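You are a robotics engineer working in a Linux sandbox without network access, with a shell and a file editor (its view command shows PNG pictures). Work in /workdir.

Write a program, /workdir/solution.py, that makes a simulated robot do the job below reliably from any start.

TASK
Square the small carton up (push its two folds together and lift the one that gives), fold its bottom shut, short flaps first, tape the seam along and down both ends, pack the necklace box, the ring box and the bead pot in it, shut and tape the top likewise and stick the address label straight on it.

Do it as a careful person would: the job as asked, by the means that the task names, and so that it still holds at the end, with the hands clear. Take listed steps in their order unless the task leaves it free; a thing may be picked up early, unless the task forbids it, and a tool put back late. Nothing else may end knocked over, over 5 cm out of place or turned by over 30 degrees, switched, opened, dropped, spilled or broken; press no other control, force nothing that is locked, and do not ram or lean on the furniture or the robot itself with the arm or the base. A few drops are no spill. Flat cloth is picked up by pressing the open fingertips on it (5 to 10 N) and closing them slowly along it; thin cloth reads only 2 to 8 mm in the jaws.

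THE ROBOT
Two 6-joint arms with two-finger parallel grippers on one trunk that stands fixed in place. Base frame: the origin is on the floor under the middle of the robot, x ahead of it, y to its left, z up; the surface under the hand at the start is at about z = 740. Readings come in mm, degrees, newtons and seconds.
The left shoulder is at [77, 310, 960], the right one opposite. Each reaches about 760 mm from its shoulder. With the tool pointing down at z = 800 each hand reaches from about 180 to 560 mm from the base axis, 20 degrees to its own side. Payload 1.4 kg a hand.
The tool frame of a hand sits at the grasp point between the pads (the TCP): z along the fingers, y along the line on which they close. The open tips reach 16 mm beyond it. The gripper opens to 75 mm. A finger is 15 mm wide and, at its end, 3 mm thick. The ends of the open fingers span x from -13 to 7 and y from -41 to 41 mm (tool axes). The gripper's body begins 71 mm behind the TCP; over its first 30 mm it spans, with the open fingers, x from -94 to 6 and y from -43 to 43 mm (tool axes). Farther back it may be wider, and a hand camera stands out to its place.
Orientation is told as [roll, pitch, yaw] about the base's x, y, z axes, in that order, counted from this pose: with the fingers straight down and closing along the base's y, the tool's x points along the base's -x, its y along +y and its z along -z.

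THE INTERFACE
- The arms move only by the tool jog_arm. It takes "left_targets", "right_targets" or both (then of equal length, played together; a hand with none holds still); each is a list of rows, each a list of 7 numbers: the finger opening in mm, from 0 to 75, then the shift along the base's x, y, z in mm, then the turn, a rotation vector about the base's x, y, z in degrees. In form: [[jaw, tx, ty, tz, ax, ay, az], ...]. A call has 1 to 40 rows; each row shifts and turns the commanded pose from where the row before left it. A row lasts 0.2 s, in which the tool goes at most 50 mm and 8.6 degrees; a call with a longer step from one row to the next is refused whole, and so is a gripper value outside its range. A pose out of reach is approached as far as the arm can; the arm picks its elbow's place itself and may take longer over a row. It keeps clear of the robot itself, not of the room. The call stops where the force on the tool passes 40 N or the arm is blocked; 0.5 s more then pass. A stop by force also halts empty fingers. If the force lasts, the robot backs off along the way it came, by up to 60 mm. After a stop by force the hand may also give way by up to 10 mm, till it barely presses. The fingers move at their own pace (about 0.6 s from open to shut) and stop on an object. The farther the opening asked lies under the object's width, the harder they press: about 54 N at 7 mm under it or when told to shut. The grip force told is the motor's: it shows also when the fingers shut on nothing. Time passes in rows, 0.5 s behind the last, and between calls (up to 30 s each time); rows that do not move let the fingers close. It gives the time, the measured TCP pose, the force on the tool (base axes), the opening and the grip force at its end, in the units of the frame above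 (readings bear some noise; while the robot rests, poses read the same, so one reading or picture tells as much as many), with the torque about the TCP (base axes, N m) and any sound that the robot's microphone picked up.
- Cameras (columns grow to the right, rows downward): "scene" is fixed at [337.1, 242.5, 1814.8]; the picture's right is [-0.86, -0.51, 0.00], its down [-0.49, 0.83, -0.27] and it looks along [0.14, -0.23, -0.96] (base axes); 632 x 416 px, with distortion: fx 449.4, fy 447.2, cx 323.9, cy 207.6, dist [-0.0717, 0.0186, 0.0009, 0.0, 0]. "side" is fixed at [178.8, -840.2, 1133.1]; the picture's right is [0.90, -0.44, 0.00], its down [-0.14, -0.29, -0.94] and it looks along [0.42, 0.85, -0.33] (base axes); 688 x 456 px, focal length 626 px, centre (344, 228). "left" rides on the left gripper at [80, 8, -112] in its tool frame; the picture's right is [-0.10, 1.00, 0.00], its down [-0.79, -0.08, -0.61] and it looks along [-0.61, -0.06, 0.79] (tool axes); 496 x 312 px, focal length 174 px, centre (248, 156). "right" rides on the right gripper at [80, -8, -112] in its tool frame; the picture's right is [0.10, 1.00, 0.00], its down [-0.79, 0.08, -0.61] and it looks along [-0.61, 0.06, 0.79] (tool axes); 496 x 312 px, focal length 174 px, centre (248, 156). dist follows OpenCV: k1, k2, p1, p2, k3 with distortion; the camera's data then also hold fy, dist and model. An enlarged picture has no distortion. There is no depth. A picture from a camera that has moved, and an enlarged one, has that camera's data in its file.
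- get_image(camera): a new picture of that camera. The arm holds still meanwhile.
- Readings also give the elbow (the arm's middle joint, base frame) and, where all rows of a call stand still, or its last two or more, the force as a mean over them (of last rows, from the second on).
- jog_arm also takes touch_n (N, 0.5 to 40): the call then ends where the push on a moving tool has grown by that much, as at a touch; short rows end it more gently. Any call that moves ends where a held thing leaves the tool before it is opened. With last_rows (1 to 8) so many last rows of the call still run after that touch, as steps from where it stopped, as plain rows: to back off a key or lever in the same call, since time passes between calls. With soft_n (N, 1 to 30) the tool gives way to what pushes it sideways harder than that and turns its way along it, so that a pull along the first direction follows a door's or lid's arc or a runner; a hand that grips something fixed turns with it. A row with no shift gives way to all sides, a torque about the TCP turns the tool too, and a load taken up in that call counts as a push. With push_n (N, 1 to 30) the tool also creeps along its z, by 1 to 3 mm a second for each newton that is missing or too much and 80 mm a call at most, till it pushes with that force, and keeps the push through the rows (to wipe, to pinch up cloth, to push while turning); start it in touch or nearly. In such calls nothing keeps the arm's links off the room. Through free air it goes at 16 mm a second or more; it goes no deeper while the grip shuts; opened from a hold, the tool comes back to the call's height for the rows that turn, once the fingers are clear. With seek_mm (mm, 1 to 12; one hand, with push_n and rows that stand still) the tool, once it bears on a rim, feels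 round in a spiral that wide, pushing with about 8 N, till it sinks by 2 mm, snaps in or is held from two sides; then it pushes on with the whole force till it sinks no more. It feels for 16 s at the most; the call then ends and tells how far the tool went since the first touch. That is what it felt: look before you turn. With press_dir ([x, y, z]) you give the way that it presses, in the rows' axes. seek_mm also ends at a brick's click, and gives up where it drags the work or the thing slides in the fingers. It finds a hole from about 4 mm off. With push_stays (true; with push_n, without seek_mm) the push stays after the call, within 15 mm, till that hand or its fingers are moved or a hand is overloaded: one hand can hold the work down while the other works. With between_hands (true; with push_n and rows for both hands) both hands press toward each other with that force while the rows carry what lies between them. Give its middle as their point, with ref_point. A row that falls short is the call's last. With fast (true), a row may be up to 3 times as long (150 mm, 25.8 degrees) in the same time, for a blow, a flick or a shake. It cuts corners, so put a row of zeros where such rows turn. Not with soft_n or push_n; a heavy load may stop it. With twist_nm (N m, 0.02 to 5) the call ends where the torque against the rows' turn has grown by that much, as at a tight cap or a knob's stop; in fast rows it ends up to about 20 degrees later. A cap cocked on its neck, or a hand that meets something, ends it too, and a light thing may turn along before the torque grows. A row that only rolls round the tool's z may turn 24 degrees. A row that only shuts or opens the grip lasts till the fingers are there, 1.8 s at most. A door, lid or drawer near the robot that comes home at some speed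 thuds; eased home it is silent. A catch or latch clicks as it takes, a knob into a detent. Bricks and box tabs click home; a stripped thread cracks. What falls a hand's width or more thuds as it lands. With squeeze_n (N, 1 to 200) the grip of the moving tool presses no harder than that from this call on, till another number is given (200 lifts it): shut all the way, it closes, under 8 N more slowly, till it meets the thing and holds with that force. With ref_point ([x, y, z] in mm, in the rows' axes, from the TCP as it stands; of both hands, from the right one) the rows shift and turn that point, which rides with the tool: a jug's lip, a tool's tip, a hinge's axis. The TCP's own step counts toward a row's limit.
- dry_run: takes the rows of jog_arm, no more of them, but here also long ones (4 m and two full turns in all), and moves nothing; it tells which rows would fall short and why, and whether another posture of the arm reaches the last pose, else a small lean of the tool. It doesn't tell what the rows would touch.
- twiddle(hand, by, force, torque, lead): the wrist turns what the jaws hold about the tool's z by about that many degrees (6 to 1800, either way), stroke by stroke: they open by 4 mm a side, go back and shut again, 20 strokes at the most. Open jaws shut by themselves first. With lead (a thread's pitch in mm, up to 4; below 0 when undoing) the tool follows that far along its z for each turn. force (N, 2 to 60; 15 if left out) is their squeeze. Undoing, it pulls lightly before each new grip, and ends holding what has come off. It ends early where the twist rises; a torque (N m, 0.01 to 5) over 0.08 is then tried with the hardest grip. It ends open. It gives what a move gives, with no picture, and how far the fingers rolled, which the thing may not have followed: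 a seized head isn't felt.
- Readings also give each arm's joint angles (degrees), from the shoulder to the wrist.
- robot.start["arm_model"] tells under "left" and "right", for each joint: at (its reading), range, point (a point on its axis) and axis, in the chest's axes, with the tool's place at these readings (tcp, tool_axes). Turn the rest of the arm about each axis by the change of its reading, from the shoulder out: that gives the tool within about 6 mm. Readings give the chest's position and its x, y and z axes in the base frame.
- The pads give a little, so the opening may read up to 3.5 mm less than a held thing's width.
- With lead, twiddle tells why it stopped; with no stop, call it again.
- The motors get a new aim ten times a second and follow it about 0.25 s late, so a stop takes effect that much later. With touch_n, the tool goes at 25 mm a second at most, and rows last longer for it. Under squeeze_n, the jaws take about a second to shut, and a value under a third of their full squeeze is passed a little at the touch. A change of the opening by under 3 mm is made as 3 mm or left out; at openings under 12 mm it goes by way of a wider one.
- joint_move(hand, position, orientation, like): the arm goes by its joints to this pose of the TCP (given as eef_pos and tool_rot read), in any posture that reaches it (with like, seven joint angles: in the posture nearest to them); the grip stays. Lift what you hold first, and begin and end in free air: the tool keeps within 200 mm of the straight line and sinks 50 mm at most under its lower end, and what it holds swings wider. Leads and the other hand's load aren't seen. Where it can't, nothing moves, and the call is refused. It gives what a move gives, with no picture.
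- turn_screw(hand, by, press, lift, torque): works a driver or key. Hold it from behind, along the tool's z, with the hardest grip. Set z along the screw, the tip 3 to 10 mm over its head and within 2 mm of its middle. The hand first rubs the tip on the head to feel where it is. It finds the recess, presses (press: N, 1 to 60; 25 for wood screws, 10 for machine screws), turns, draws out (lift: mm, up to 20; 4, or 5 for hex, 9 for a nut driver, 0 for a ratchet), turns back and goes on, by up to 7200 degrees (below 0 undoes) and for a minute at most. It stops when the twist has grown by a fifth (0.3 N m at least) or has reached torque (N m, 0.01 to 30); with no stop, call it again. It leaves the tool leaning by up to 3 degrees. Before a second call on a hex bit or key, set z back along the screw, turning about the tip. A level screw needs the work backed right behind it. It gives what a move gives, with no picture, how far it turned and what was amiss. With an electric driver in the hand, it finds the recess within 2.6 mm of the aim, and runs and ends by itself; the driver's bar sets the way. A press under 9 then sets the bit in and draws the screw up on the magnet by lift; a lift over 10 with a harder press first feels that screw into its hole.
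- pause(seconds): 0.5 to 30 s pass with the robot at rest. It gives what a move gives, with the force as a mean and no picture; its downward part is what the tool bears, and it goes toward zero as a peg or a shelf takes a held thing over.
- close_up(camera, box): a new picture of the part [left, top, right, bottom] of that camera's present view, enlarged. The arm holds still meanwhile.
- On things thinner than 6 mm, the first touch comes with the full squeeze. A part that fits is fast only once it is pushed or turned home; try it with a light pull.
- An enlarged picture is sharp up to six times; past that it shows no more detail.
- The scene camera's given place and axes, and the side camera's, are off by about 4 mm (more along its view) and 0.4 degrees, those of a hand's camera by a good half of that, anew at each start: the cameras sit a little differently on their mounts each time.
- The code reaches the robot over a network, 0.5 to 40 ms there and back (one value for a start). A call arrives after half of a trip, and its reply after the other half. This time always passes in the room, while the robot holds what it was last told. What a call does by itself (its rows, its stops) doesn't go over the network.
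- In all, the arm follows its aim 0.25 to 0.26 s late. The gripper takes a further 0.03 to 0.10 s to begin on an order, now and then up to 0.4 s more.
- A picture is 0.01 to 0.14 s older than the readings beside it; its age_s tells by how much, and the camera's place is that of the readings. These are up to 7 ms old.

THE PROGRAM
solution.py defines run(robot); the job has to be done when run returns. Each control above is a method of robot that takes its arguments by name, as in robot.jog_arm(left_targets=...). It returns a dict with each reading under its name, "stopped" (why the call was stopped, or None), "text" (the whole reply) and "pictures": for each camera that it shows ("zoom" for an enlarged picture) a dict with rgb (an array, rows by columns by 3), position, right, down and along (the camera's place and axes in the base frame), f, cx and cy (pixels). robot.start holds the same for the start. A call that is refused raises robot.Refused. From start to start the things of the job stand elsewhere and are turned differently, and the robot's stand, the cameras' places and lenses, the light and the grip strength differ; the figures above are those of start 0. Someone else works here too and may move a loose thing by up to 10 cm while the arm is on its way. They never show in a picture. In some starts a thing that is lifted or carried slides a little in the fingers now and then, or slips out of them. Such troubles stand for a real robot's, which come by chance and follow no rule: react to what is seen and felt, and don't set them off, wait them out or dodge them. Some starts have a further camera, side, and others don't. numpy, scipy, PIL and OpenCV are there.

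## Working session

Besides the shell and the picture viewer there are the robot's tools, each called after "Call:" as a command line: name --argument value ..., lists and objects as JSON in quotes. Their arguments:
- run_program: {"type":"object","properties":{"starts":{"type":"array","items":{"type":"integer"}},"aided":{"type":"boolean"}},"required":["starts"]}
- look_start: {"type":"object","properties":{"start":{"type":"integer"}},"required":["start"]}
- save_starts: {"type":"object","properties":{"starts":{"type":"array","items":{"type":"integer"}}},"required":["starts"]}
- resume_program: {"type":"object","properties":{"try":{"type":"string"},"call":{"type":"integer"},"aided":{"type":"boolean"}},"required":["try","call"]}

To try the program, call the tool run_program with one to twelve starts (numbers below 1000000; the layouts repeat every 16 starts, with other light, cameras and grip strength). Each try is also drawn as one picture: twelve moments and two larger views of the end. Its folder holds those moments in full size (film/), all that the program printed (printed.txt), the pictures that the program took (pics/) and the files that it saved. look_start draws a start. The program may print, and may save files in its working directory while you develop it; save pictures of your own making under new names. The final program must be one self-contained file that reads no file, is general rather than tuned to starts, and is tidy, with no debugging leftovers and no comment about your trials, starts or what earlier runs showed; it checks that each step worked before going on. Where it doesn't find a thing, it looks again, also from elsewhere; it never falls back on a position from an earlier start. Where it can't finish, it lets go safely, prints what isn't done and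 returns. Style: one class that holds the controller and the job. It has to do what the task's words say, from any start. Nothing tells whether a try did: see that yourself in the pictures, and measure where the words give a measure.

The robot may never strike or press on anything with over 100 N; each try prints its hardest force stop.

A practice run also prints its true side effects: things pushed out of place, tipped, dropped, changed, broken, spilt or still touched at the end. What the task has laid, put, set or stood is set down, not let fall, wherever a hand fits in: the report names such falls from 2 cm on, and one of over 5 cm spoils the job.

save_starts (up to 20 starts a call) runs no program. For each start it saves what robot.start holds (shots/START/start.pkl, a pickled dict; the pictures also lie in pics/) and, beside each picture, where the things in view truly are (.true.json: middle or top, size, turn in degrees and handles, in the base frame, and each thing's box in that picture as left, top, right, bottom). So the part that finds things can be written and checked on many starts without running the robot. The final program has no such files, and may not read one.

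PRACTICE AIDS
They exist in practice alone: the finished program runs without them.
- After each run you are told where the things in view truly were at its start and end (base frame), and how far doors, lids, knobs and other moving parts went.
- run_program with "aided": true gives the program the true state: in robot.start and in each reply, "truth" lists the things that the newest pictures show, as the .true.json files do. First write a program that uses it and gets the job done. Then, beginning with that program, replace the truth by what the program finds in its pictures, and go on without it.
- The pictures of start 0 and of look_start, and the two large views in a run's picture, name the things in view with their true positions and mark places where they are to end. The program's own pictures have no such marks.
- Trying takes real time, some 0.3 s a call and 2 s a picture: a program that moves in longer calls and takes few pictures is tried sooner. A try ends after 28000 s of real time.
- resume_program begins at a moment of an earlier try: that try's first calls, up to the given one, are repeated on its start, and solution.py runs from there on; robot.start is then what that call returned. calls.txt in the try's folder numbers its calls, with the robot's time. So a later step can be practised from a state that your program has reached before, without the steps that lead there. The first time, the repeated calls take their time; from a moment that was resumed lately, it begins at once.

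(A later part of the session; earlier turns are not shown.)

Call:
run_program --starts '[115,116,117,118,119,120,121,122,123,124,125,126]'

```text
start 115: the program ran to its end; ended at 925 s after 393 calls; force stops 1, the hardest at 40 N; side effects: none; picture: runs/166_start115/film.png
truly, at the start (base frame, mm): small carton middle [449.0, -176.0, 742.0], turned 13.0 degrees; necklace box middle [453.0, 86.0, 753.0], turned -86.0 degrees; small carton inside top [459.0, -220.0, 813.0], turned 13.0 degrees; ring box middle [375.0, 43.0, 758.0], turned -52.0 degrees; bead pot middle [376.0, 126.0, 767.0], turned 144.0 degrees; address label middle [629.0, 96.0, 815.0], turned -112.0 degrees; small carton left top flap middle [401.0, -103.0, 748.0], turned to 0.0 degrees (shut 90.0, open 0.0); small carton left wall middle [420.0, -183.0, 748.0], turned to 2.0 degrees (shut 90.0, open 0.0); small carton front top flap middle [429.0, -92.0, 742.0], turned to 0.0 degrees (shut 90.0, open 0.0); small carton left bottom flap middle [438.0, -263.0, 748.0], turned to 0.0 degrees (shut 90.0, open 0.0); small carton front bottom flap middle [468.0, -260.0, 742.0], turned to 0.0 degrees (shut 90.0, open 0.0); small carton back top flap middle [566.0, -61.0, 751.0], turned to 0.0 degrees (shut 90.0, open 0.0); small carton back wall middle [585.0, -145.0, 751.0], turned to 178.0 degrees (shut 90.0, open 0.0); small carton right top flap middle [596.0, -58.0, 744.0], turned to -0.0 degrees (shut 90.0, open 0.0); small carton back bottom flap middle [605.0, -229.0, 751.0], turned to 0.0 degrees (shut 90.0, open 0.0); small carton right bottom flap middle [633.0, -218.0, 744.0], turned to -0.0 degrees (shut 90.0, open 0.0)
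truly, at the end (base frame, mm): small carton middle [447.0, -102.0, 742.0], turned -68.0 degrees; necklace box middle [473.0, 175.0, 753.0], turned -86.0 degrees; small carton inside top [405.0, -119.0, 813.0], turned -68.0 degrees; ring box middle [353.0, 219.0, 758.0], turned -9.0 degrees; bead pot middle [365.0, 149.0, 767.0], turned 138.0 degrees; address label middle [629.0, 96.0, 815.0], turned -112.0 degrees; red tape gun middle [505.0, -559.0, 769.0], turned 30.0 degrees; small carton back bottom flap middle [415.0, -253.0, 802.0], turned to 0.5 degrees (shut 90.0, open 0.0); small carton right bottom flap middle [432.0, -286.0, 770.0], turned to 0.0 degrees (shut 90.0, open 0.0)
truly, parts that move: small carton left top flap turns from 90 (shut) to 0 (open) degrees: 0 at the start, 0 to 0.4 on the way, 0.4 at the end; small carton left wall turns from 90 (shut) to 0 (open) degrees: 2 at the start, 2 to 86.2 on the way, 23.8 at the end; small carton front top flap turns from 90 (shut) to 0 (open) degrees: 0 at the start, 0 to 0.8 on the way, 0.8 at the end; small carton left bottom flap turns from 90 (shut) to 0 (open) degrees: 0 at the start, 0 to 0 on the way, 0 at the end; small carton front bottom flap turns from 90 (shut) to 0 (open) degrees: 0 at the start, 0 to 2 on the way, 1.1 at the end; small carton back top flap turns from 90 (shut) to 0 (open) degrees: 0 at the start, 0 to 0.1 on the way, 0.1 at the end; small carton back wall turns from 90 (shut) to 0 (open) degrees: 178 at the start, 93.8 to 178 on the way, 156.2 at the end; small carton right top flap turns from 90 (shut) to 0 (open) degrees: -0 at the start, -0.1 to -0 on the way, -0.1 at the end
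trouble: an arm was stopped (stopped in row 16 (right hand): the force on the tool passed its limit at 40 N (the readings are from after the stop); the commanded pose is now the measured one)
trouble: an arm was stopped (out of reach)
Not done: square the carton up, and all that follows it.

start 116: the program ran to its end; ended at 1383 s after 716 calls; force stops 2, the hardest at 40 N; side effects: none; picture: runs/166_start116/film.png
truly, at the start (base frame, mm): small carton middle [475.0, -249.0, 742.0], turned 0.0 degrees; necklace box middle [431.0, 43.0, 753.0], turned 179.0 degrees; small carton inside top [475.0, -293.0, 813.0], turned 0.0 degrees; ring box middle [463.0, -61.0, 758.0], turned 178.0 degrees; bead pot middle [521.0, 140.0, 767.0], turned 166.0 degrees; address label middle [617.0, 81.0, 815.0], turned -78.0 degrees; small carton left top flap middle [445.0, -166.0, 748.0], turned to 0.0 degrees (shut 90.0, open 0.0); small carton left wall middle [445.0, -249.0, 748.0], turned to 2.0 degrees (shut 90.0, open 0.0); small carton front top flap middle [475.0, -162.0, 742.0], turned to 0.0 degrees (shut 90.0, open 0.0); small carton left bottom flap middle [444.0, -331.0, 748.0], turned to 0.0 degrees (shut 90.0, open 0.0); small carton front bottom flap middle [475.0, -335.0, 742.0], turned to 0.0 degrees (shut 90.0, open 0.0); small carton back top flap middle [615.0, -163.0, 751.0], turned to 0.0 degrees (shut 90.0, open 0.0); small carton back wall middle [615.0, -249.0, 751.0], turned to 178.0 degrees (shut 90.0, open 0.0); small carton back bottom flap middle [614.0, -335.0, 751.0], turned to 0.0 degrees (shut 90.0, open 0.0)
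truly, at the end (base frame, mm): small carton middle [484.0, -52.0, 792.0], turned -38.0 degrees; necklace box middle [462.0, -77.0, 760.0], turned 142.0 degrees; small carton inside top [441.0, -109.0, 748.0], turned -38.0 degrees; ring box middle [462.0, -154.0, 765.0], turned 142.0 degrees; bead pot middle [417.0, -123.0, 773.0], turned 177.0 degrees; address label middle [459.0, -79.0, 845.0], turned -128.0 degrees; red tape gun middle [496.0, -514.0, 769.0], turned 5.0 degrees
truly, parts that move: small carton left top flap turns from 90 (shut) to 0 (open) degrees: 0 at the start, -1.5 to 133.2 on the way, 90 at the end; small carton left wall turns from 90 (shut) to 0 (open) degrees: 2 at the start, 2 to 135 on the way, 89.8 at the end; small carton front top flap turns from 90 (shut) to 0 (open) degrees: 0 at the start, -19.8 to 90.3 on the way, 90.3 at the end; small carton left bottom flap turns from 90 (shut) to 0 (open) degrees: 0 at the start, 0 to 137 on the way, 89.7 at the end; small carton front bottom flap turns from 90 (shut) to 0 (open) degrees: 0 at the start, -0.6 to 90.3 on the way, 90 at the end; small carton back top flap turns from 90 (shut) to 0 (open) degrees: 0 at the start, -0.1 to 90.3 on the way, 90.2 at the end; small carton back wall turns from 90 (shut) to 0 (open) degrees: 178 at the start, 45 to 178 on the way, 90.2 at the end; small carton back bottom flap turns from 90 (shut) to 0 (open) degrees: 0 at the start, -22.8 to 90.3 on the way, 90 at the end
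trouble: an arm was stopped (stopped in row 1 (left hand): the force on the tool passed its limit at 40 N (the readings are from after the stop); the commanded pose is now the measured one)
trouble: an arm was stopped (stopped in row 2 (left hand): the force on the tool passed its limit at 40 N (the readings are from after the stop); the commanded pose is now the measured one)
The carton is packed, taped and labelled.

start 117: the program ran to its end; ended at 1307 s after 677 calls; force stops 0; side effects: none; picture: runs/166_start117/film.png
truly, at the start (base frame, mm): small carton middle [419.0, -54.0, 742.0], turned -90.0 degrees; necklace box middle [346.0, 379.0, 753.0], turned -2.0 degrees; small carton inside top [374.0, -54.0, 813.0], turned -90.0 degrees; ring box middle [310.0, 114.0, 758.0], turned -62.0 degrees; bead pot middle [350.0, 215.0, 767.0], turned -30.0 degrees; address label middle [458.0, 208.0, 815.0], turned -103.0 degrees; small carton left bottom flap middle [336.0, -24.0, 748.0], turned to 0.0 degrees (shut 90.0, open 0.0); small carton front bottom flap middle [333.0, -54.0, 742.0], turned to 0.0 degrees (shut 90.0, open 0.0); small carton left wall middle [419.0, -24.0, 748.0], turned to 2.0 degrees (shut 90.0, open 0.0); small carton back bottom flap middle [333.0, -194.0, 751.0], turned to 0.0 degrees (shut 90.0, open 0.0); label feeder middle [495.0, 199.0, 777.0], turned -103.0 degrees; small carton back wall middle [419.0, -194.0, 751.0], turned to 178.0 degrees (shut 90.0, open 0.0); small carton right bottom flap middle [337.0, -224.0, 744.0], turned to -0.0 degrees (shut 90.0, open 0.0); small carton right wall middle [419.0, -224.0, 744.0], turned to 2.0 degrees (shut 90.0, open 0.0); small carton left top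 flap middle [501.0, -24.0, 748.0], turned to 0.0 degrees (shut 90.0, open 0.0); small carton front top flap middle [505.0, -54.0, 742.0], turned to 0.0 degrees (shut 90.0, open 0.0)
truly, at the end (base frame, mm): small carton middle [480.0, -54.0, 792.0], turned -37.0 degrees; necklace box middle [456.0, -82.0, 760.0], turned -34.0 degrees; small carton inside top [437.0, -111.0, 748.0], turned -37.0 degrees; ring box middle [457.0, -154.0, 765.0], turned -125.0 degrees; bead pot middle [407.0, -125.0, 773.0], turned -10.0 degrees; address label middle [457.0, -79.0, 845.0], turned -126.0 degrees; red tape gun middle [430.0, -413.0, 769.0], turned 5.0 degrees
truly, parts that move: small carton left bottom flap turns from 90 (shut) to 0 (open) degrees: 0 at the start, 0 to 136.4 on the way, 89.7 at the end; small carton front bottom flap turns from 90 (shut) to 0 (open) degrees: 0 at the start, -0.1 to 90.3 on the way, 90 at the end; small carton left wall turns from 90 (shut) to 0 (open) degrees: 2 at the start, 2 to 135 on the way, 89.7 at the end; small carton back bottom flap turns from 90 (shut) to 0 (open) degrees: 0 at the start, -22.5 to 90.3 on the way, 90 at the end; small carton back wall turns from 90 (shut) to 0 (open) degrees: 178 at the start, 45 to 178 on the way, 90.3 at the end; small carton right bottom flap turns from 90 (shut) to 0 (open) degrees: -0 at the start, -0 to 124.5 on the way, 89.7 at the end; small carton right wall turns from 90 (shut) to 0 (open) degrees: 2 at the start, 2 to 135 on the way, 89.7 at the end; small carton left top flap turns from 90 (shut) to 0 (open) degrees: 0 at the start, -1.5 to 132.5 on the way, 89.9 at the end
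trouble: an arm was stopped (stopped in row 6 (right hand): the held thing left the tool; the commanded pose is now the measured one)
trouble: an arm was stopped (stopped in row 5 (left hand): the held thing left the tool; the commanded pose is now the measured one)
The carton is packed, taped and labelled.

start 118: the program ran to its end; ended at 1243 s after 637 calls; force stops 0; side effects: none; picture: runs/166_start118/film.png
truly, at the start (base frame, mm): small carton middle [381.0, -57.0, 742.0], turned -58.0 degrees; necklace box middle [415.0, 233.0, 753.0], turned 32.0 degrees; small carton inside top [343.0, -80.0, 813.0], turned -58.0 degrees; ring box middle [595.0, 11.0, 758.0], turned -173.0 degrees; bead pot middle [393.0, 112.0, 767.0], turned 92.0 degrees; address label middle [535.0, 241.0, 815.0], turned -88.0 degrees; small carton left bottom flap middle [295.0, -74.0, 748.0], turned to 0.0 degrees (shut 90.0, open 0.0); small carton front bottom flap middle [307.0, -102.0, 742.0], turned to 0.0 degrees (shut 90.0, open 0.0); small carton left wall middle [365.0, -31.0, 748.0], turned to 2.0 degrees (shut 90.0, open 0.0); small carton back bottom flap middle [380.0, -221.0, 751.0], turned to 0.0 degrees (shut 90.0, open 0.0); small carton left top flap middle [435.0, 12.0, 748.0], turned to 0.0 degrees (shut 90.0, open 0.0); small carton back wall middle [454.0, -176.0, 751.0], turned to 178.0 degrees (shut 90.0, open 0.0); small carton right bottom flap middle [400.0, -245.0, 744.0], turned to -0.0 degrees (shut 90.0, open 0.0); label feeder middle [573.0, 243.0, 777.0], turned -88.0 degrees; small carton front top flap middle [454.0, -11.0, 742.0], turned to 0.0 degrees (shut 90.0, open 0.0); small carton right wall middle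 [470.0, -202.0, 744.0], turned to 2.0 degrees (shut 90.0, open 0.0)
truly, at the end (base frame, mm): small carton middle [491.0, -52.0, 792.0], turned -37.0 degrees; necklace box middle [464.0, -78.0, 760.0], turned -34.0 degrees; small carton inside top [448.0, -109.0, 748.0], turned -37.0 degrees; ring box middle [463.0, -152.0, 765.0], turned 55.0 degrees; bead pot middle [418.0, -123.0, 773.0], turned 117.0 degrees; address label middle [472.0, -80.0, 846.0], turned -127.0 degrees; red tape gun middle [445.0, -465.0, 769.0], turned 5.0 degrees
truly, parts that move: small carton left bottom flap turns from 90 (shut) to 0 (open) degrees: 0 at the start, 0 to 136.3 on the way, 89.7 at the end; small carton front bottom flap turns from 90 (shut) to 0 (open) degrees: 0 at the start, -0.8 to 90.3 on the way, 90 at the end; small carton left wall turns from 90 (shut) to 0 (open) degrees: 2 at the start, 2 to 135 on the way, 89.5 at the end; small carton back bottom flap turns from 90 (shut) to 0 (open) degrees: 0 at the start, -23 to 90.3 on the way, 90 at the end; small carton left top flap turns from 90 (shut) to 0 (open) degrees: 0 at the start, -1.5 to 132.5 on the way, 90 at the end; small carton back wall turns from 90 (shut) to 0 (open) degrees: 178 at the start, 45 to 178 on the way, 90.5 at the end; small carton right bottom flap turns from 90 (shut) to 0 (open) degrees: -0 at the start, -0 to 129.9 on the way, 89.7 at the end; small carton front top flap turns from 90 (shut) to 0 (open) degrees: 0 at the start, -22.9 to 90.3 on the way, 90.3 at the end
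The carton is packed, taped and labelled.

start 119: the program ran to its end; ended at 1301 s after 644 calls; force stops 0; side effects: none; picture: runs/166_start119/film.png
truly, at the start (base frame, mm): small carton middle [447.0, -38.0, 742.0], turned 1.0 degrees; necklace box middle [479.0, 248.0, 753.0], turned 76.0 degrees; small carton inside top [447.0, -83.0, 813.0], turned 1.0 degrees; ring box middle [379.0, 146.0, 758.0], turned -175.0 degrees; bead pot middle [358.0, 219.0, 767.0], turned -178.0 degrees; address label middle [604.0, 238.0, 815.0], turned -122.0 degrees; small carton left wall middle [416.0, -39.0, 748.0], turned to 2.0 degrees (shut 90.0, open 0.0); small carton left bottom flap middle [418.0, -121.0, 748.0], turned to 0.0 degrees (shut 90.0, open 0.0); small carton left top flap middle [415.0, 44.0, 748.0], turned to 0.0 degrees (shut 90.0, open 0.0); small carton front bottom flap middle [448.0, -124.0, 742.0], turned to 0.0 degrees (shut 90.0, open 0.0); small carton front top flap middle [445.0, 48.0, 742.0], turned to 0.0 degrees (shut 90.0, open 0.0); small carton back wall middle [586.0, -35.0, 751.0], turned to 178.0 degrees (shut 90.0, open 0.0); small carton back bottom flap middle [588.0, -122.0, 751.0], turned to 0.0 degrees (shut 90.0, open 0.0); small carton back top flap middle [585.0, 51.0, 751.0], turned to 0.0 degrees (shut 90.0, open 0.0); small carton right bottom flap middle [618.0, -117.0, 744.0], turned to -0.0 degrees (shut 90.0, open 0.0)
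truly, at the end (base frame, mm): small carton middle [487.0, -52.0, 792.0], turned -36.0 degrees; necklace box middle [462.0, -82.0, 760.0], turned 146.0 degrees; small carton inside top [446.0, -110.0, 748.0], turned -36.0 degrees; ring box middle [463.0, -156.0, 765.0], turned 143.0 degrees; bead pot middle [422.0, -127.0, 773.0], turned -155.0 degrees; address label middle [465.0, -83.0, 845.0], turned -126.0 degrees; red tape gun middle [491.0, -472.0, 769.0], turned 6.0 degrees
truly, parts that move: small carton left wall turns from 90 (shut) to 0 (open) degrees: 2 at the start, 2 to 135 on the way, 89.5 at the end; small carton left bottom flap turns from 90 (shut) to 0 (open) degrees: 0 at the start, 0 to 135.4 on the way, 89.7 at the end; small carton left top flap turns from 90 (shut) to 0 (open) degrees: 0 at the start, -1.5 to 132.6 on the way, 89.9 at the end; small carton front bottom flap turns from 90 (shut) to 0 (open) degrees: 0 at the start, -1 to 90.3 on the way, 90 at the end; small carton front top flap turns from 90 (shut) to 0 (open) degrees: 0 at the start, -21.9 to 90.2 on the way, 90.2 at the end; small carton back wall turns from 90 (shut) to 0 (open) degrees: 178 at the start, 45 to 178 on the way, 90.5 at the end; small carton back bottom flap turns from 90 (shut) to 0 (open) degrees: 0 at the start, -21.6 to 90.2 on the way, 90 at the end; small carton back top flap turns from 90 (shut) to 0 (open) degrees: 0 at the start, -0.9 to 90.3 on the way, 90.2 at the end
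The carton is packed, taped and labelled.

start 120: the program ran to its end; ended at 1282 s after 652 calls; force stops 0; side effects: none; picture: runs/166_start120/film.png
truly, at the start (base frame, mm): necklace box middle [443.0, 192.0, 753.0], turned -17.0 degrees; small carton inside top [430.0, -180.0, 813.0], turned -90.0 degrees; ring box middle [603.0, -40.0, 758.0], turned 40.0 degrees; bead pot middle [419.0, 3.0, 767.0], turned -1.0 degrees; address label middle [588.0, 80.0, 815.0], turned -90.0 degrees; small carton back bottom flap middle [389.0, -320.0, 751.0], turned to 0.0 degrees (shut 90.0, open 0.0); small carton right bottom flap middle [392.0, -350.0, 744.0], turned to -0.0 degrees (shut 90.0, open 0.0); small carton back wall middle [475.0, -320.0, 751.0], turned to 178.0 degrees (shut 90.0, open 0.0); small carton front bottom flap middle [389.0, -180.0, 742.0], turned to 0.0 degrees (shut 90.0, open 0.0); small carton right wall middle [475.0, -350.0, 744.0], turned to 2.0 degrees (shut 90.0, open 0.0); small carton left bottom flap middle [393.0, -150.0, 748.0], turned to 0.0 degrees (shut 90.0, open 0.0); small carton left wall middle [475.0, -150.0, 748.0], turned to 2.0 degrees (shut 90.0, open 0.0); small carton back top flap middle [561.0, -320.0, 751.0], turned to 0.0 degrees (shut 90.0, open 0.0); small carton front top flap middle [561.0, -180.0, 742.0], turned to 0.0 degrees (shut 90.0, open 0.0); small carton left top flap middle [557.0, -150.0, 748.0], turned to 0.0 degrees (shut 90.0, open 0.0); red tape gun middle [498.0, -563.0, 769.0], turned 5.0 degrees
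truly, at the end (base frame, mm): small carton middle [499.0, -45.0, 792.0], turned -37.0 degrees; necklace box middle [478.0, -75.0, 760.0], turned -35.0 degrees; small carton inside top [456.0, -103.0, 748.0], turned -37.0 degrees; ring box middle [474.0, -143.0, 765.0], turned 54.0 degrees; address label middle [475.0, -75.0, 845.0], turned -127.0 degrees; red tape gun middle [497.0, -566.0, 769.0], turned 5.0 degrees
truly, parts that move: small carton back bottom flap turns from 90 (shut) to 0 (open) degrees: 0 at the start, -15.7 to 90.3 on the way, 90 at the end; small carton right bottom flap turns from 90 (shut) to 0 (open) degrees: -0 at the start, -0 to 115.2 on the way, 89.7 at the end; small carton back wall turns from 90 (shut) to 0 (open) degrees: 178 at the start, 45 to 178 on the way, 90.6 at the end; small carton front bottom flap turns from 90 (shut) to 0 (open) degrees: 0 at the start, -0.2 to 90.3 on the way, 90 at the end; small carton right wall turns from 90 (shut) to 0 (open) degrees: 2 at the start, 2 to 135 on the way, 89.4 at the end; small carton left bottom flap turns from 90 (shut) to 0 (open) degrees: 0 at the start, 0 to 136.7 on the way, 89.7 at the end; small carton left wall turns from 90 (shut) to 0 (open) degrees: 2 at the start, 2 to 135 on the way, 89.4 at the end; small carton back top flap turns from 90 (shut) to 0 (open) degrees: 0 at the start, -0.3 to 90.3 on the way, 90.2 at the end
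The carton is packed, taped and labelled.

start 121: the program ran to its end; ended at 1294 s after 642 calls; force stops 0; side effects: none; picture: runs/166_start121/film.png
truly, at the start (base frame, mm): small carton middle [432.0, -261.0, 742.0], turned -61.0 degrees; necklace box middle [372.0, 102.0, 753.0], turned 171.0 degrees; small carton inside top [393.0, -283.0, 813.0], turned -61.0 degrees; ring box middle [407.0, -34.0, 758.0], turned -20.0 degrees; bead pot middle [523.0, -90.0, 767.0], turned 96.0 degrees; address label middle [583.0, 46.0, 815.0], turned -111.0 degrees; small carton left bottom flap middle [345.0, -275.0, 748.0], turned to 0.0 degrees (shut 90.0, open 0.0); small carton front bottom flap middle [356.0, -303.0, 742.0], turned to 0.0 degrees (shut 90.0, open 0.0); small carton left wall middle [417.0, -235.0, 748.0], turned to 2.0 degrees (shut 90.0, open 0.0); small carton back bottom flap middle [424.0, -425.0, 751.0], turned to 0.0 degrees (shut 90.0, open 0.0); small carton left top flap middle [489.0, -195.0, 748.0], turned to 0.0 degrees (shut 90.0, open 0.0); small carton right bottom flap middle [442.0, -450.0, 744.0], turned to -0.0 degrees (shut 90.0, open 0.0); small carton back wall middle [500.0, -383.0, 751.0], turned to 178.0 degrees (shut 90.0, open 0.0); small carton front top flap middle [507.0, -219.0, 742.0], turned to 0.0 degrees (shut 90.0, open 0.0); small carton right wall middle [514.0, -410.0, 744.0], turned to 2.0 degrees (shut 90.0, open 0.0); small carton back top flap middle [575.0, -341.0, 751.0], turned to 0.0 degrees (shut 90.0, open 0.0)
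truly, at the end (base frame, mm): small carton middle [496.0, -54.0, 792.0], turned -37.0 degrees; necklace box middle [471.0, -82.0, 760.0], turned 146.0 degrees; small carton inside top [453.0, -112.0, 748.0], turned -37.0 degrees; ring box middle [472.0, -155.0, 765.0], turned -35.0 degrees; bead pot middle [428.0, -128.0, 773.0], turned 114.0 degrees; address label middle [472.0, -82.0, 845.0], turned -127.0 degrees; red tape gun middle [445.0, -623.0, 769.0], turned 14.0 degrees
truly, parts that move: small carton left bottom flap turns from 90 (shut) to 0 (open) degrees: 0 at the start, 0 to 136.8 on the way, 89.7 at the end; small carton front bottom flap turns from 90 (shut) to 0 (open) degrees: 0 at the start, -1.3 to 90.3 on the way, 90 at the end; small carton left wall turns from 90 (shut) to 0 (open) degrees: 2 at the start, 2 to 135 on the way, 89.2 at the end; small carton back bottom flap turns from 90 (shut) to 0 (open) degrees: 0 at the start, -21.9 to 90.3 on the way, 90 at the end; small carton left top flap turns from 90 (shut) to 0 (open) degrees: 0 at the start, -1.4 to 132.9 on the way, 90 at the end; small carton right bottom flap turns from 90 (shut) to 0 (open) degrees: -0 at the start, -0 to 125.9 on the way, 89.7 at the end; small carton back wall turns from 90 (shut) to 0 (open) degrees: 178 at the start, 45 to 178 on the way, 90.8 at the end; small carton front top flap turns from 90 (shut) to 0 (open) degrees: 0 at the start, -19 to 90.3 on the way, 90.3 at the end
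The carton is packed, taped and labelled.

start 122: the program ran to its end; ended at 1309 s after 673 calls; force stops 0; side effects: none; picture: runs/166_start122/film.png
truly, at the start (base frame, mm): small carton middle [475.0, -180.0, 742.0], turned -90.0 degrees; necklace box middle [601.0, -38.0, 753.0], turned 9.0 degrees; small carton inside top [430.0, -180.0, 813.0], turned -90.0 degrees; ring box middle [441.0, 187.0, 758.0], turned -140.0 degrees; bead pot middle [342.0, 143.0, 767.0], turned -43.0 degrees; address label middle [588.0, 80.0, 815.0], turned -90.0 degrees; small carton front bottom flap middle [389.0, -180.0, 742.0], turned to 0.0 degrees (shut 90.0, open 0.0); small carton left bottom flap middle [393.0, -150.0, 748.0], turned to 0.0 degrees (shut 90.0, open 0.0); small carton back bottom flap middle [389.0, -320.0, 751.0], turned to 0.0 degrees (shut 90.0, open 0.0); small carton left wall middle [475.0, -150.0, 748.0], turned to 2.0 degrees (shut 90.0, open 0.0); small carton right bottom flap middle [392.0, -350.0, 744.0], turned to -0.0 degrees (shut 90.0, open 0.0); small carton back wall middle [475.0, -320.0, 751.0], turned to 178.0 degrees (shut 90.0, open 0.0); small carton right wall middle [475.0, -350.0, 744.0], turned to 2.0 degrees (shut 90.0, open 0.0); small carton left top flap middle [557.0, -150.0, 748.0], turned to 0.0 degrees (shut 90.0, open 0.0); small carton front top flap middle [561.0, -180.0, 742.0], turned to 0.0 degrees (shut 90.0, open 0.0); small carton back top flap middle [561.0, -320.0, 751.0], turned to 0.0 degrees (shut 90.0, open 0.0)
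truly, at the end (base frame, mm): small carton middle [479.0, -52.0, 792.0], turned -37.0 degrees; necklace box middle [453.0, -79.0, 760.0], turned -34.0 degrees; small carton inside top [435.0, -109.0, 748.0], turned -37.0 degrees; ring box middle [454.0, -152.0, 765.0], turned 143.0 degrees; bead pot middle [411.0, -125.0, 773.0], turned -19.0 degrees; address label middle [455.0, -80.0, 845.0], turned -128.0 degrees; red tape gun middle [494.0, -563.0, 769.0], turned 5.0 degrees
truly, parts that move: small carton front bottom flap turns from 90 (shut) to 0 (open) degrees: 0 at the start, -0.7 to 90.3 on the way, 90 at the end; small carton left bottom flap turns from 90 (shut) to 0 (open) degrees: 0 at the start, 0 to 135.3 on the way, 89.7 at the end; small carton back bottom flap turns from 90 (shut) to 0 (open) degrees: 0 at the start, -21.6 to 90.3 on the way, 90 at the end; small carton left wall turns from 90 (shut) to 0 (open) degrees: 2 at the start, 2 to 135 on the way, 89.6 at the end; small carton right bottom flap turns from 90 (shut) to 0 (open) degrees: -0 at the start, -0 to 123.7 on the way, 89.7 at the end; small carton back wall turns from 90 (shut) to 0 (open) degrees: 178 at the start, 45 to 178 on the way, 90.4 at the end; small carton right wall turns from 90 (shut) to 0 (open) degrees: 2 at the start, 2 to 135 on the way, 89.6 at the end; small carton left top flap turns from 90 (shut) to 0 (open) degrees: 0 at the start, -1.4 to 132.4 on the way, 90 at the end
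trouble: an arm was stopped (stopped in row 9 (left hand): the held thing left the tool; the commanded pose is now the measured one)
The carton is packed, taped and labelled.

start 123: the program ran to its end; ended at 1344 s after 679 calls; force stops 0; side effects: none; picture: runs/166_start123/film.png
truly, at the start (base frame, mm): small carton middle [419.0, -272.0, 742.0], turned -63.0 degrees; necklace box middle [412.0, 84.0, 753.0], turned 177.0 degrees; small carton inside top [379.0, -292.0, 813.0], turned -63.0 degrees; ring box middle [364.0, -50.0, 758.0], turned 149.0 degrees; bead pot middle [404.0, 209.0, 767.0], turned 14.0 degrees; address label middle [556.0, 36.0, 815.0], turned -127.0 degrees; small carton left bottom flap middle [332.0, -282.0, 748.0], turned to 0.0 degrees (shut 90.0, open 0.0); small carton front bottom flap middle [342.0, -310.0, 742.0], turned to 0.0 degrees (shut 90.0, open 0.0); small carton left wall middle [405.0, -245.0, 748.0], turned to 2.0 degrees (shut 90.0, open 0.0); small carton left top flap middle [479.0, -208.0, 748.0], turned to 0.0 degrees (shut 90.0, open 0.0); small carton back bottom flap middle [405.0, -435.0, 751.0], turned to 0.0 degrees (shut 90.0, open 0.0); small carton front top flap middle [496.0, -233.0, 742.0], turned to 0.0 degrees (shut 90.0, open 0.0); small carton back wall middle [482.0, -396.0, 751.0], turned to 178.0 degrees (shut 90.0, open 0.0); small carton right bottom flap middle [422.0, -460.0, 744.0], turned to -0.0 degrees (shut 90.0, open 0.0); small carton back top flap middle [559.0, -358.0, 751.0], turned to 0.0 degrees (shut 90.0, open 0.0); red tape gun middle [498.0, -563.0, 769.0], turned 5.0 degrees
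truly, at the end (base frame, mm): small carton middle [484.0, -47.0, 792.0], turned -36.0 degrees; necklace box middle [462.0, -68.0, 760.0], turned 149.0 degrees; small carton inside top [442.0, -105.0, 748.0], turned -36.0 degrees; ring box middle [458.0, -145.0, 765.0], turned -36.0 degrees; bead pot middle [415.0, -121.0, 773.0], turned 37.0 degrees; address label middle [462.0, -75.0, 845.0], turned -126.0 degrees; red tape gun middle [498.0, -567.0, 769.0], turned 5.0 degrees
truly, parts that move: small carton left bottom flap turns from 90 (shut) to 0 (open) degrees: 0 at the start, 0 to 136.1 on the way, 89.7 at the end; small carton front bottom flap turns from 90 (shut) to 0 (open) degrees: 0 at the start, 0 to 90.3 on the way, 90 at the end; small carton left wall turns from 90 (shut) to 0 (open) degrees: 2 at the start, 2 to 135 on the way, 89.8 at the end; small carton left top flap turns from 90 (shut) to 0 (open) degrees: 0 at the start, -1.7 to 132.6 on the way, 90 at the end; small carton back bottom flap turns from 90 (shut) to 0 (open) degrees: 0 at the start, -31.1 to 90.3 on the way, 90 at the end; small carton front top flap turns from 90 (shut) to 0 (open) degrees: 0 at the start, -17.1 to 90.3 on the way, 90.3 at the end; small carton back wall turns from 90 (shut) to 0 (open) degrees: 178 at the start, 45 to 178 on the way, 90.2 at the end; small carton right bottom flap turns from 90 (shut) to 0 (open) degrees: -0 at the start, -0 to 122.4 on the way, 89.7 at the end
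The carton is packed, taped and labelled.

start 124: the program ran to its end; ended at 1461 s after 735 calls; force stops 0; side effects: none; picture: runs/166_start124/film.png
truly, at the start (base frame, mm): small carton middle [436.0, -63.0, 742.0], turned -106.0 degrees; necklace box middle [336.0, 152.0, 753.0], turned 171.0 degrees; small carton inside top [393.0, -50.0, 813.0], turned -106.0 degrees; ring box middle [367.0, 334.0, 758.0], turned 117.0 degrees; bead pot middle [475.0, 218.0, 767.0], turned -163.0 degrees; address label middle [570.0, 131.0, 815.0], turned -81.0 degrees; small carton back bottom flap middle [313.0, -173.0, 751.0], turned to 0.0 degrees (shut 90.0, open 0.0); small carton front bottom flap middle [353.0, -38.0, 742.0], turned to 0.0 degrees (shut 90.0, open 0.0); small carton left bottom flap middle [365.0, -11.0, 748.0], turned to 0.0 degrees (shut 90.0, open 0.0); small carton right bottom flap middle [309.0, -203.0, 744.0], turned to -0.0 degrees (shut 90.0, open 0.0); small carton back wall middle [396.0, -197.0, 751.0], turned to 178.0 degrees (shut 90.0, open 0.0); small carton left wall middle [444.0, -34.0, 748.0], turned to 2.0 degrees (shut 90.0, open 0.0); small carton back top flap middle [479.0, -221.0, 751.0], turned to 0.0 degrees (shut 90.0, open 0.0); small carton left top flap middle [523.0, -57.0, 748.0], turned to 0.0 degrees (shut 90.0, open 0.0); small carton front top flap middle [519.0, -87.0, 742.0], turned to 0.0 degrees (shut 90.0, open 0.0)
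truly, at the end (base frame, mm): small carton middle [483.0, -51.0, 792.0], turned -38.0 degrees; necklace box middle [456.0, -78.0, 760.0], turned -36.0 degrees; small carton inside top [439.0, -107.0, 748.0], turned -38.0 degrees; ring box middle [457.0, -149.0, 765.0], turned 53.0 degrees; bead pot middle [413.0, -122.0, 773.0], turned -137.0 degrees; address label middle [461.0, -83.0, 845.0], turned -129.0 degrees; red tape gun middle [446.0, -473.0, 769.0], turned 5.0 degrees
truly, parts that move: small carton back bottom flap turns from 90 (shut) to 0 (open) degrees: 0 at the start, -25.7 to 90.3 on the way, 90 at the end; small carton front bottom flap turns from 90 (shut) to 0 (open) degrees: 0 at the start, 0 to 90.3 on the way, 90 at the end; small carton left bottom flap turns from 90 (shut) to 0 (open) degrees: 0 at the start, 0 to 134.9 on the way, 89.7 at the end; small carton right bottom flap turns from 90 (shut) to 0 (open) degrees: -0 at the start, -0 to 126.9 on the way, 89.7 at the end; small carton back wall turns from 90 (shut) to 0 (open) degrees: 178 at the start, 45 to 178 on the way, 90.7 at the end; small carton left wall turns from 90 (shut) to 0 (open) degrees: 2 at the start, 2 to 135 on the way, 89.3 at the end; small carton back top flap turns from 90 (shut) to 0 (open) degrees: 0 at the start, 0 to 90.3 on the way, 90.2 at the end; small carton left top flap turns from 90 (shut) to 0 (open) degrees: 0 at the start, -1.7 to 132.5 on the way, 90 at the end
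trouble: an arm was stopped (stopped in row 6 (left hand): the arm was blocked (hand on something outside); the commanded pose is now the measured one)
trouble: an arm was stopped (stopped in row 5 (left hand): the arm was blocked (hand on something outside); the commanded pose is now the measured one)
The carton is packed, taped and labelled.

start 125: the program ran to its end; ended at 1443 s after 734 calls; force stops 0; side effects: none; picture: runs/166_start125/film.png
truly, at the start (base frame, mm): small carton middle [435.0, -177.0, 742.0], turned -27.0 degrees; necklace box middle [490.0, 86.0, 753.0], turned 107.0 degrees; small carton inside top [415.0, -216.0, 813.0], turned -27.0 degrees; ring box middle [362.0, 19.0, 758.0], turned -77.0 degrees; bead pot middle [619.0, -24.0, 767.0], turned -32.0 degrees; address label middle [622.0, 99.0, 815.0], turned -78.0 degrees; small carton left bottom flap middle [371.0, -236.0, 748.0], turned to 0.0 degrees (shut 90.0, open 0.0); small carton front bottom flap middle [396.0, -254.0, 742.0], turned to 0.0 degrees (shut 90.0, open 0.0); small carton left wall middle [408.0, -163.0, 748.0], turned to 2.0 degrees (shut 90.0, open 0.0); small carton left top flap middle [446.0, -90.0, 748.0], turned to 0.0 degrees (shut 90.0, open 0.0); small carton front top flap middle [475.0, -100.0, 742.0], turned to 0.0 degrees (shut 90.0, open 0.0); small carton back bottom flap middle [520.0, -318.0, 751.0], turned to 0.0 degrees (shut 90.0, open 0.0); small carton back wall middle [559.0, -241.0, 751.0], turned to 178.0 degrees (shut 90.0, open 0.0); small carton right bottom flap middle [548.0, -328.0, 744.0], turned to -0.0 degrees (shut 90.0, open 0.0); small carton back top flap middle [599.0, -164.0, 751.0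], turned to 0.0 degrees (shut 90.0, open 0.0); red tape gun middle [498.0, -563.0, 769.0], turned 5.0 degrees
truly, at the end (base frame, mm): small carton middle [482.0, -51.0, 792.0], turned -37.0 degrees; necklace box middle [455.0, -76.0, 760.0], turned 143.0 degrees; small carton inside top [439.0, -109.0, 748.0], turned -37.0 degrees; ring box middle [458.0, -150.0, 765.0], turned -128.0 degrees; bead pot middle [413.0, -120.0, 773.0], turned -19.0 degrees; address label middle [458.0, -81.0, 845.0], turned -128.0 degrees; red tape gun middle [503.0, -572.0, 769.0], turned 6.0 degrees
truly, parts that move: small carton left bottom flap turns from 90 (shut) to 0 (open) degrees: 0 at the start, 0 to 137.4 on the way, 89.7 at the end; small carton front bottom flap turns from 90 (shut) to 0 (open) degrees: 0 at the start, 0 to 90.3 on the way, 90 at the end; small carton left wall turns from 90 (shut) to 0 (open) degrees: 2 at the start, 2 to 135 on the way, 89.7 at the end; small carton left top flap turns from 90 (shut) to 0 (open) degrees: 0 at the start, -1.6 to 133.4 on the way, 89.9 at the end; small carton front top flap turns from 90 (shut) to 0 (open) degrees: 0 at the start, -17.4 to 90.3 on the way, 90.3 at the end; small carton back bottom flap turns from 90 (shut) to 0 (open) degrees: 0 at the start, -20.1 to 90.3 on the way, 90 at the end; small carton back wall turns from 90 (shut) to 0 (open) degrees: 178 at the start, 45 to 178 on the way, 90.3 at the end; small carton right bottom flap turns from 90 (shut) to 0 (open) degrees: -0 at the start, -0 to 123.5 on the way, 89.7 at the end
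trouble: the necklace box is out of reach
The carton is packed, taped and labelled.

start 126: the program ran to its end; ended at 1413 s after 723 calls; force stops 0; side effects: none; picture: runs/166_start126/film.png
truly, at the start (base frame, mm): small carton middle [424.0, -192.0, 742.0], turned -79.0 degrees; necklace box middle [420.0, 10.0, 753.0], turned -94.0 degrees; small carton inside top [380.0, -200.0, 813.0], turned -79.0 degrees; ring box middle [277.0, -38.0, 758.0], turned -146.0 degrees; bead pot middle [398.0, 134.0, 767.0], turned 72.0 degrees; address label middle [538.0, 30.0, 815.0], turned -90.0 degrees; small carton front bottom flap middle [339.0, -208.0, 742.0], turned to 0.0 degrees (shut 90.0, open 0.0); small carton left bottom flap middle [337.0, -178.0, 748.0], turned to 0.0 degrees (shut 90.0, open 0.0); small carton back bottom flap middle [365.0, -345.0, 751.0], turned to 0.0 degrees (shut 90.0, open 0.0); small carton right bottom flap middle [375.0, -374.0, 744.0], turned to -0.0 degrees (shut 90.0, open 0.0); small carton left wall middle [418.0, -162.0, 748.0], turned to 2.0 degrees (shut 90.0, open 0.0); small carton back wall middle [450.0, -329.0, 751.0], turned to 178.0 degrees (shut 90.0, open 0.0); small carton right wall middle [456.0, -359.0, 744.0], turned to 2.0 degrees (shut 90.0, open 0.0); small carton left top flap middle [499.0, -147.0, 748.0], turned to 0.0 degrees (shut 90.0, open 0.0); small carton front top flap middle [509.0, -176.0, 742.0], turned to 0.0 degrees (shut 90.0, open 0.0); small carton back top flap middle [535.0, -313.0, 751.0], turned to 0.0 degrees (shut 90.0, open 0.0)
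truly, at the end (base frame, mm): small carton middle [490.0, -55.0, 792.0], turned -37.0 degrees; necklace box middle [461.0, -79.0, 760.0], turned -35.0 degrees; small carton inside top [446.0, -112.0, 748.0], turned -37.0 degrees; ring box middle [468.0, -154.0, 765.0], turned -126.0 degrees; bead pot middle [419.0, -124.0, 773.0], turned 91.0 degrees; address label middle [464.0, -85.0, 845.0], turned -127.0 degrees; red tape gun middle [451.0, -620.0, 769.0], turned 7.0 degrees
truly, parts that move: small carton front bottom flap turns from 90 (shut) to 0 (open) degrees: 0 at the start, -1.1 to 90.3 on the way, 90 at the end; small carton left bottom flap turns from 90 (shut) to 0 (open) degrees: 0 at the start, 0 to 137.5 on the way, 89.7 at the end; small carton back bottom flap turns from 90 (shut) to 0 (open) degrees: 0 at the start, -26.1 to 90.3 on the way, 90 at the end; small carton right bottom flap turns from 90 (shut) to 0 (open) degrees: -0 at the start, -0 to 125.1 on the way, 89.7 at the end; small carton left wall turns from 90 (shut) to 0 (open) degrees: 2 at the start, 2 to 135 on the way, 89.7 at the end; small carton back wall turns from 90 (shut) to 0 (open) degrees: 178 at the start, 45 to 178 on the way, 90.3 at the end; small carton right wall turns from 90 (shut) to 0 (open) degrees: 2 at the start, 2 to 135 on the way, 89.7 at the end; small carton left top flap turns from 90 (shut) to 0 (open) degrees: 0 at the start, -1.5 to 133 on the way, 89.9 at the end
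trouble: an arm was stopped (stopped in row 32 (right hand): the held thing left the tool; the commanded pose is now the measured one)
The carton is packed, taped and labelled.
```

```bash
cd /workdir; grep -v "t#\|^seen\|^bend\|^confirm" runs/166_start115/log.txt | cut -c1-210 | sed 's/wall None.*//' | head -120
```

```text
STEP #0 0s find all things
frame [1.4 1.4 0. ]
STEP #43 79s lay the tape gun ready
STEP #63 106s square the carton up
dragged [ 459.4 -175.6   13.5] [ 460. -140.  -84.] [ 469.1 -169.4  -14.4]
dragged [ 469.1 -169.4  -14.4] [ 460. -140.  -84.] [ 481.9 -154.3  -44.9]
dragged [ 481.9 -154.3  -44.9] [ 460. -140.  -84.] [ 466.7 -144.5  -75.8]
flat 334.33
span 23 319.34
   !#139 stopped in row 16 (right hand): the force on the tool passed its limit at 40 N (the readings are from after the stop); the commanded pose is now the measured one
TROUBLE #139 an arm was stopped (stopped in row 16 (right hand): the force on the tool passed its limit at 40 N (the readings are from after the stop); the commanded pose is now the measured one) ['square_up:13
   m#150 0.05 [ 481 -166  -67   90   42    0    0    0    0    0]  
STEP #151 289s square the carton up
   m#163 0.06 [ 478 -152  -68   90   46    0    0    0    0    0]  
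STEP #164 323s square the carton up
   m#176 0.06 [ 477 -152  -68   90   45    0    0    0    0    0]  
moved bead pot [375.6 143.7  -8.7   0. ] 0.07
STEP #177 357s square the carton up
   m#189 0.06 [ 477 -152  -68   90   45    0    0    0    0    0]  
STEP #190 392s square the carton up
   m#202 0.06 [ 477 -152  -68   90   45    0    0    0    0    0]  
STEP #203 426s square the carton up
   m#215 0.06 [ 477 -152  -68   90   45    0    0    0    0    0]  
STEP #216 460s square the carton up
   m#228 0.06 [ 477 -152  -68   90   45    0    0    0    0    0]  
STEP #229 494s square the carton up
   m#241 0.06 [ 477 -152  -68   90   46    0    0    0    0    0]  
STEP #242 529s square the carton up
   m#254 0.06 [ 477 -152  -68   90   45    0    0    0    0    0]  
STEP #255 563s square the carton up
   m#267 0.06 [ 477 -152  -68   90   45    0    0    0    0    0]  
STEP #268 598s square the carton up
   m#280 0.06 [ 477 -152  -68   90   46    0    0    0    0    0]  
STEP #281 632s square the carton up
   m#293 0.06 [ 478 -152  -68   90   46    0    0    0    0    0]  
STEP #294 666s square the carton up
   m#306 0.06 [ 477 -152  -68   90   45    0    0    0    0    0]  
STEP #307 701s square the carton up
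   m#319 0.06 [ 477 -152  -68   90   45    0    0    0    0    0]  
STEP #320 735s square the carton up
   m#332 0.06 [ 477 -152  -68   90   46    0    0    0    0    0]  
STEP #333 770s square the carton up
   !#334 right hand out of reach, approached as far as the arm can: row 18 (row 18: joint 4 at its end (1 is at the shoulder); short by 9.0 mm and 2.0 degrees)
TROUBLE #334 an arm was stopped (out of reach) ['reopen:1314', 'approach:742', 'travel:729', 'go:608', 'move:2195', 'move:605', 'play:631']
   m#340 0.06 [ 479 -154  -68   90   51    0    0    0    0    0]  
STEP #341 786s square the carton up
   m#353 0.06 [ 477 -151  -68   90   44    0    0    0    0    0]  
STEP #354 821s square the carton up
   m#366 0.06 [ 478 -152  -68   90   46    0    0    0    0    0]  
STEP #367 855s square the carton up
   m#379 0.06 [ 477 -152  -68   90   45    0    0    0    0    0]  
STEP #380 890s square the carton up
   m#392 0.06 [ 477 -152  -68   90   45    0    0    0    0    0]  
STEP #393 924s square the carton up
END cpu 41.35
```

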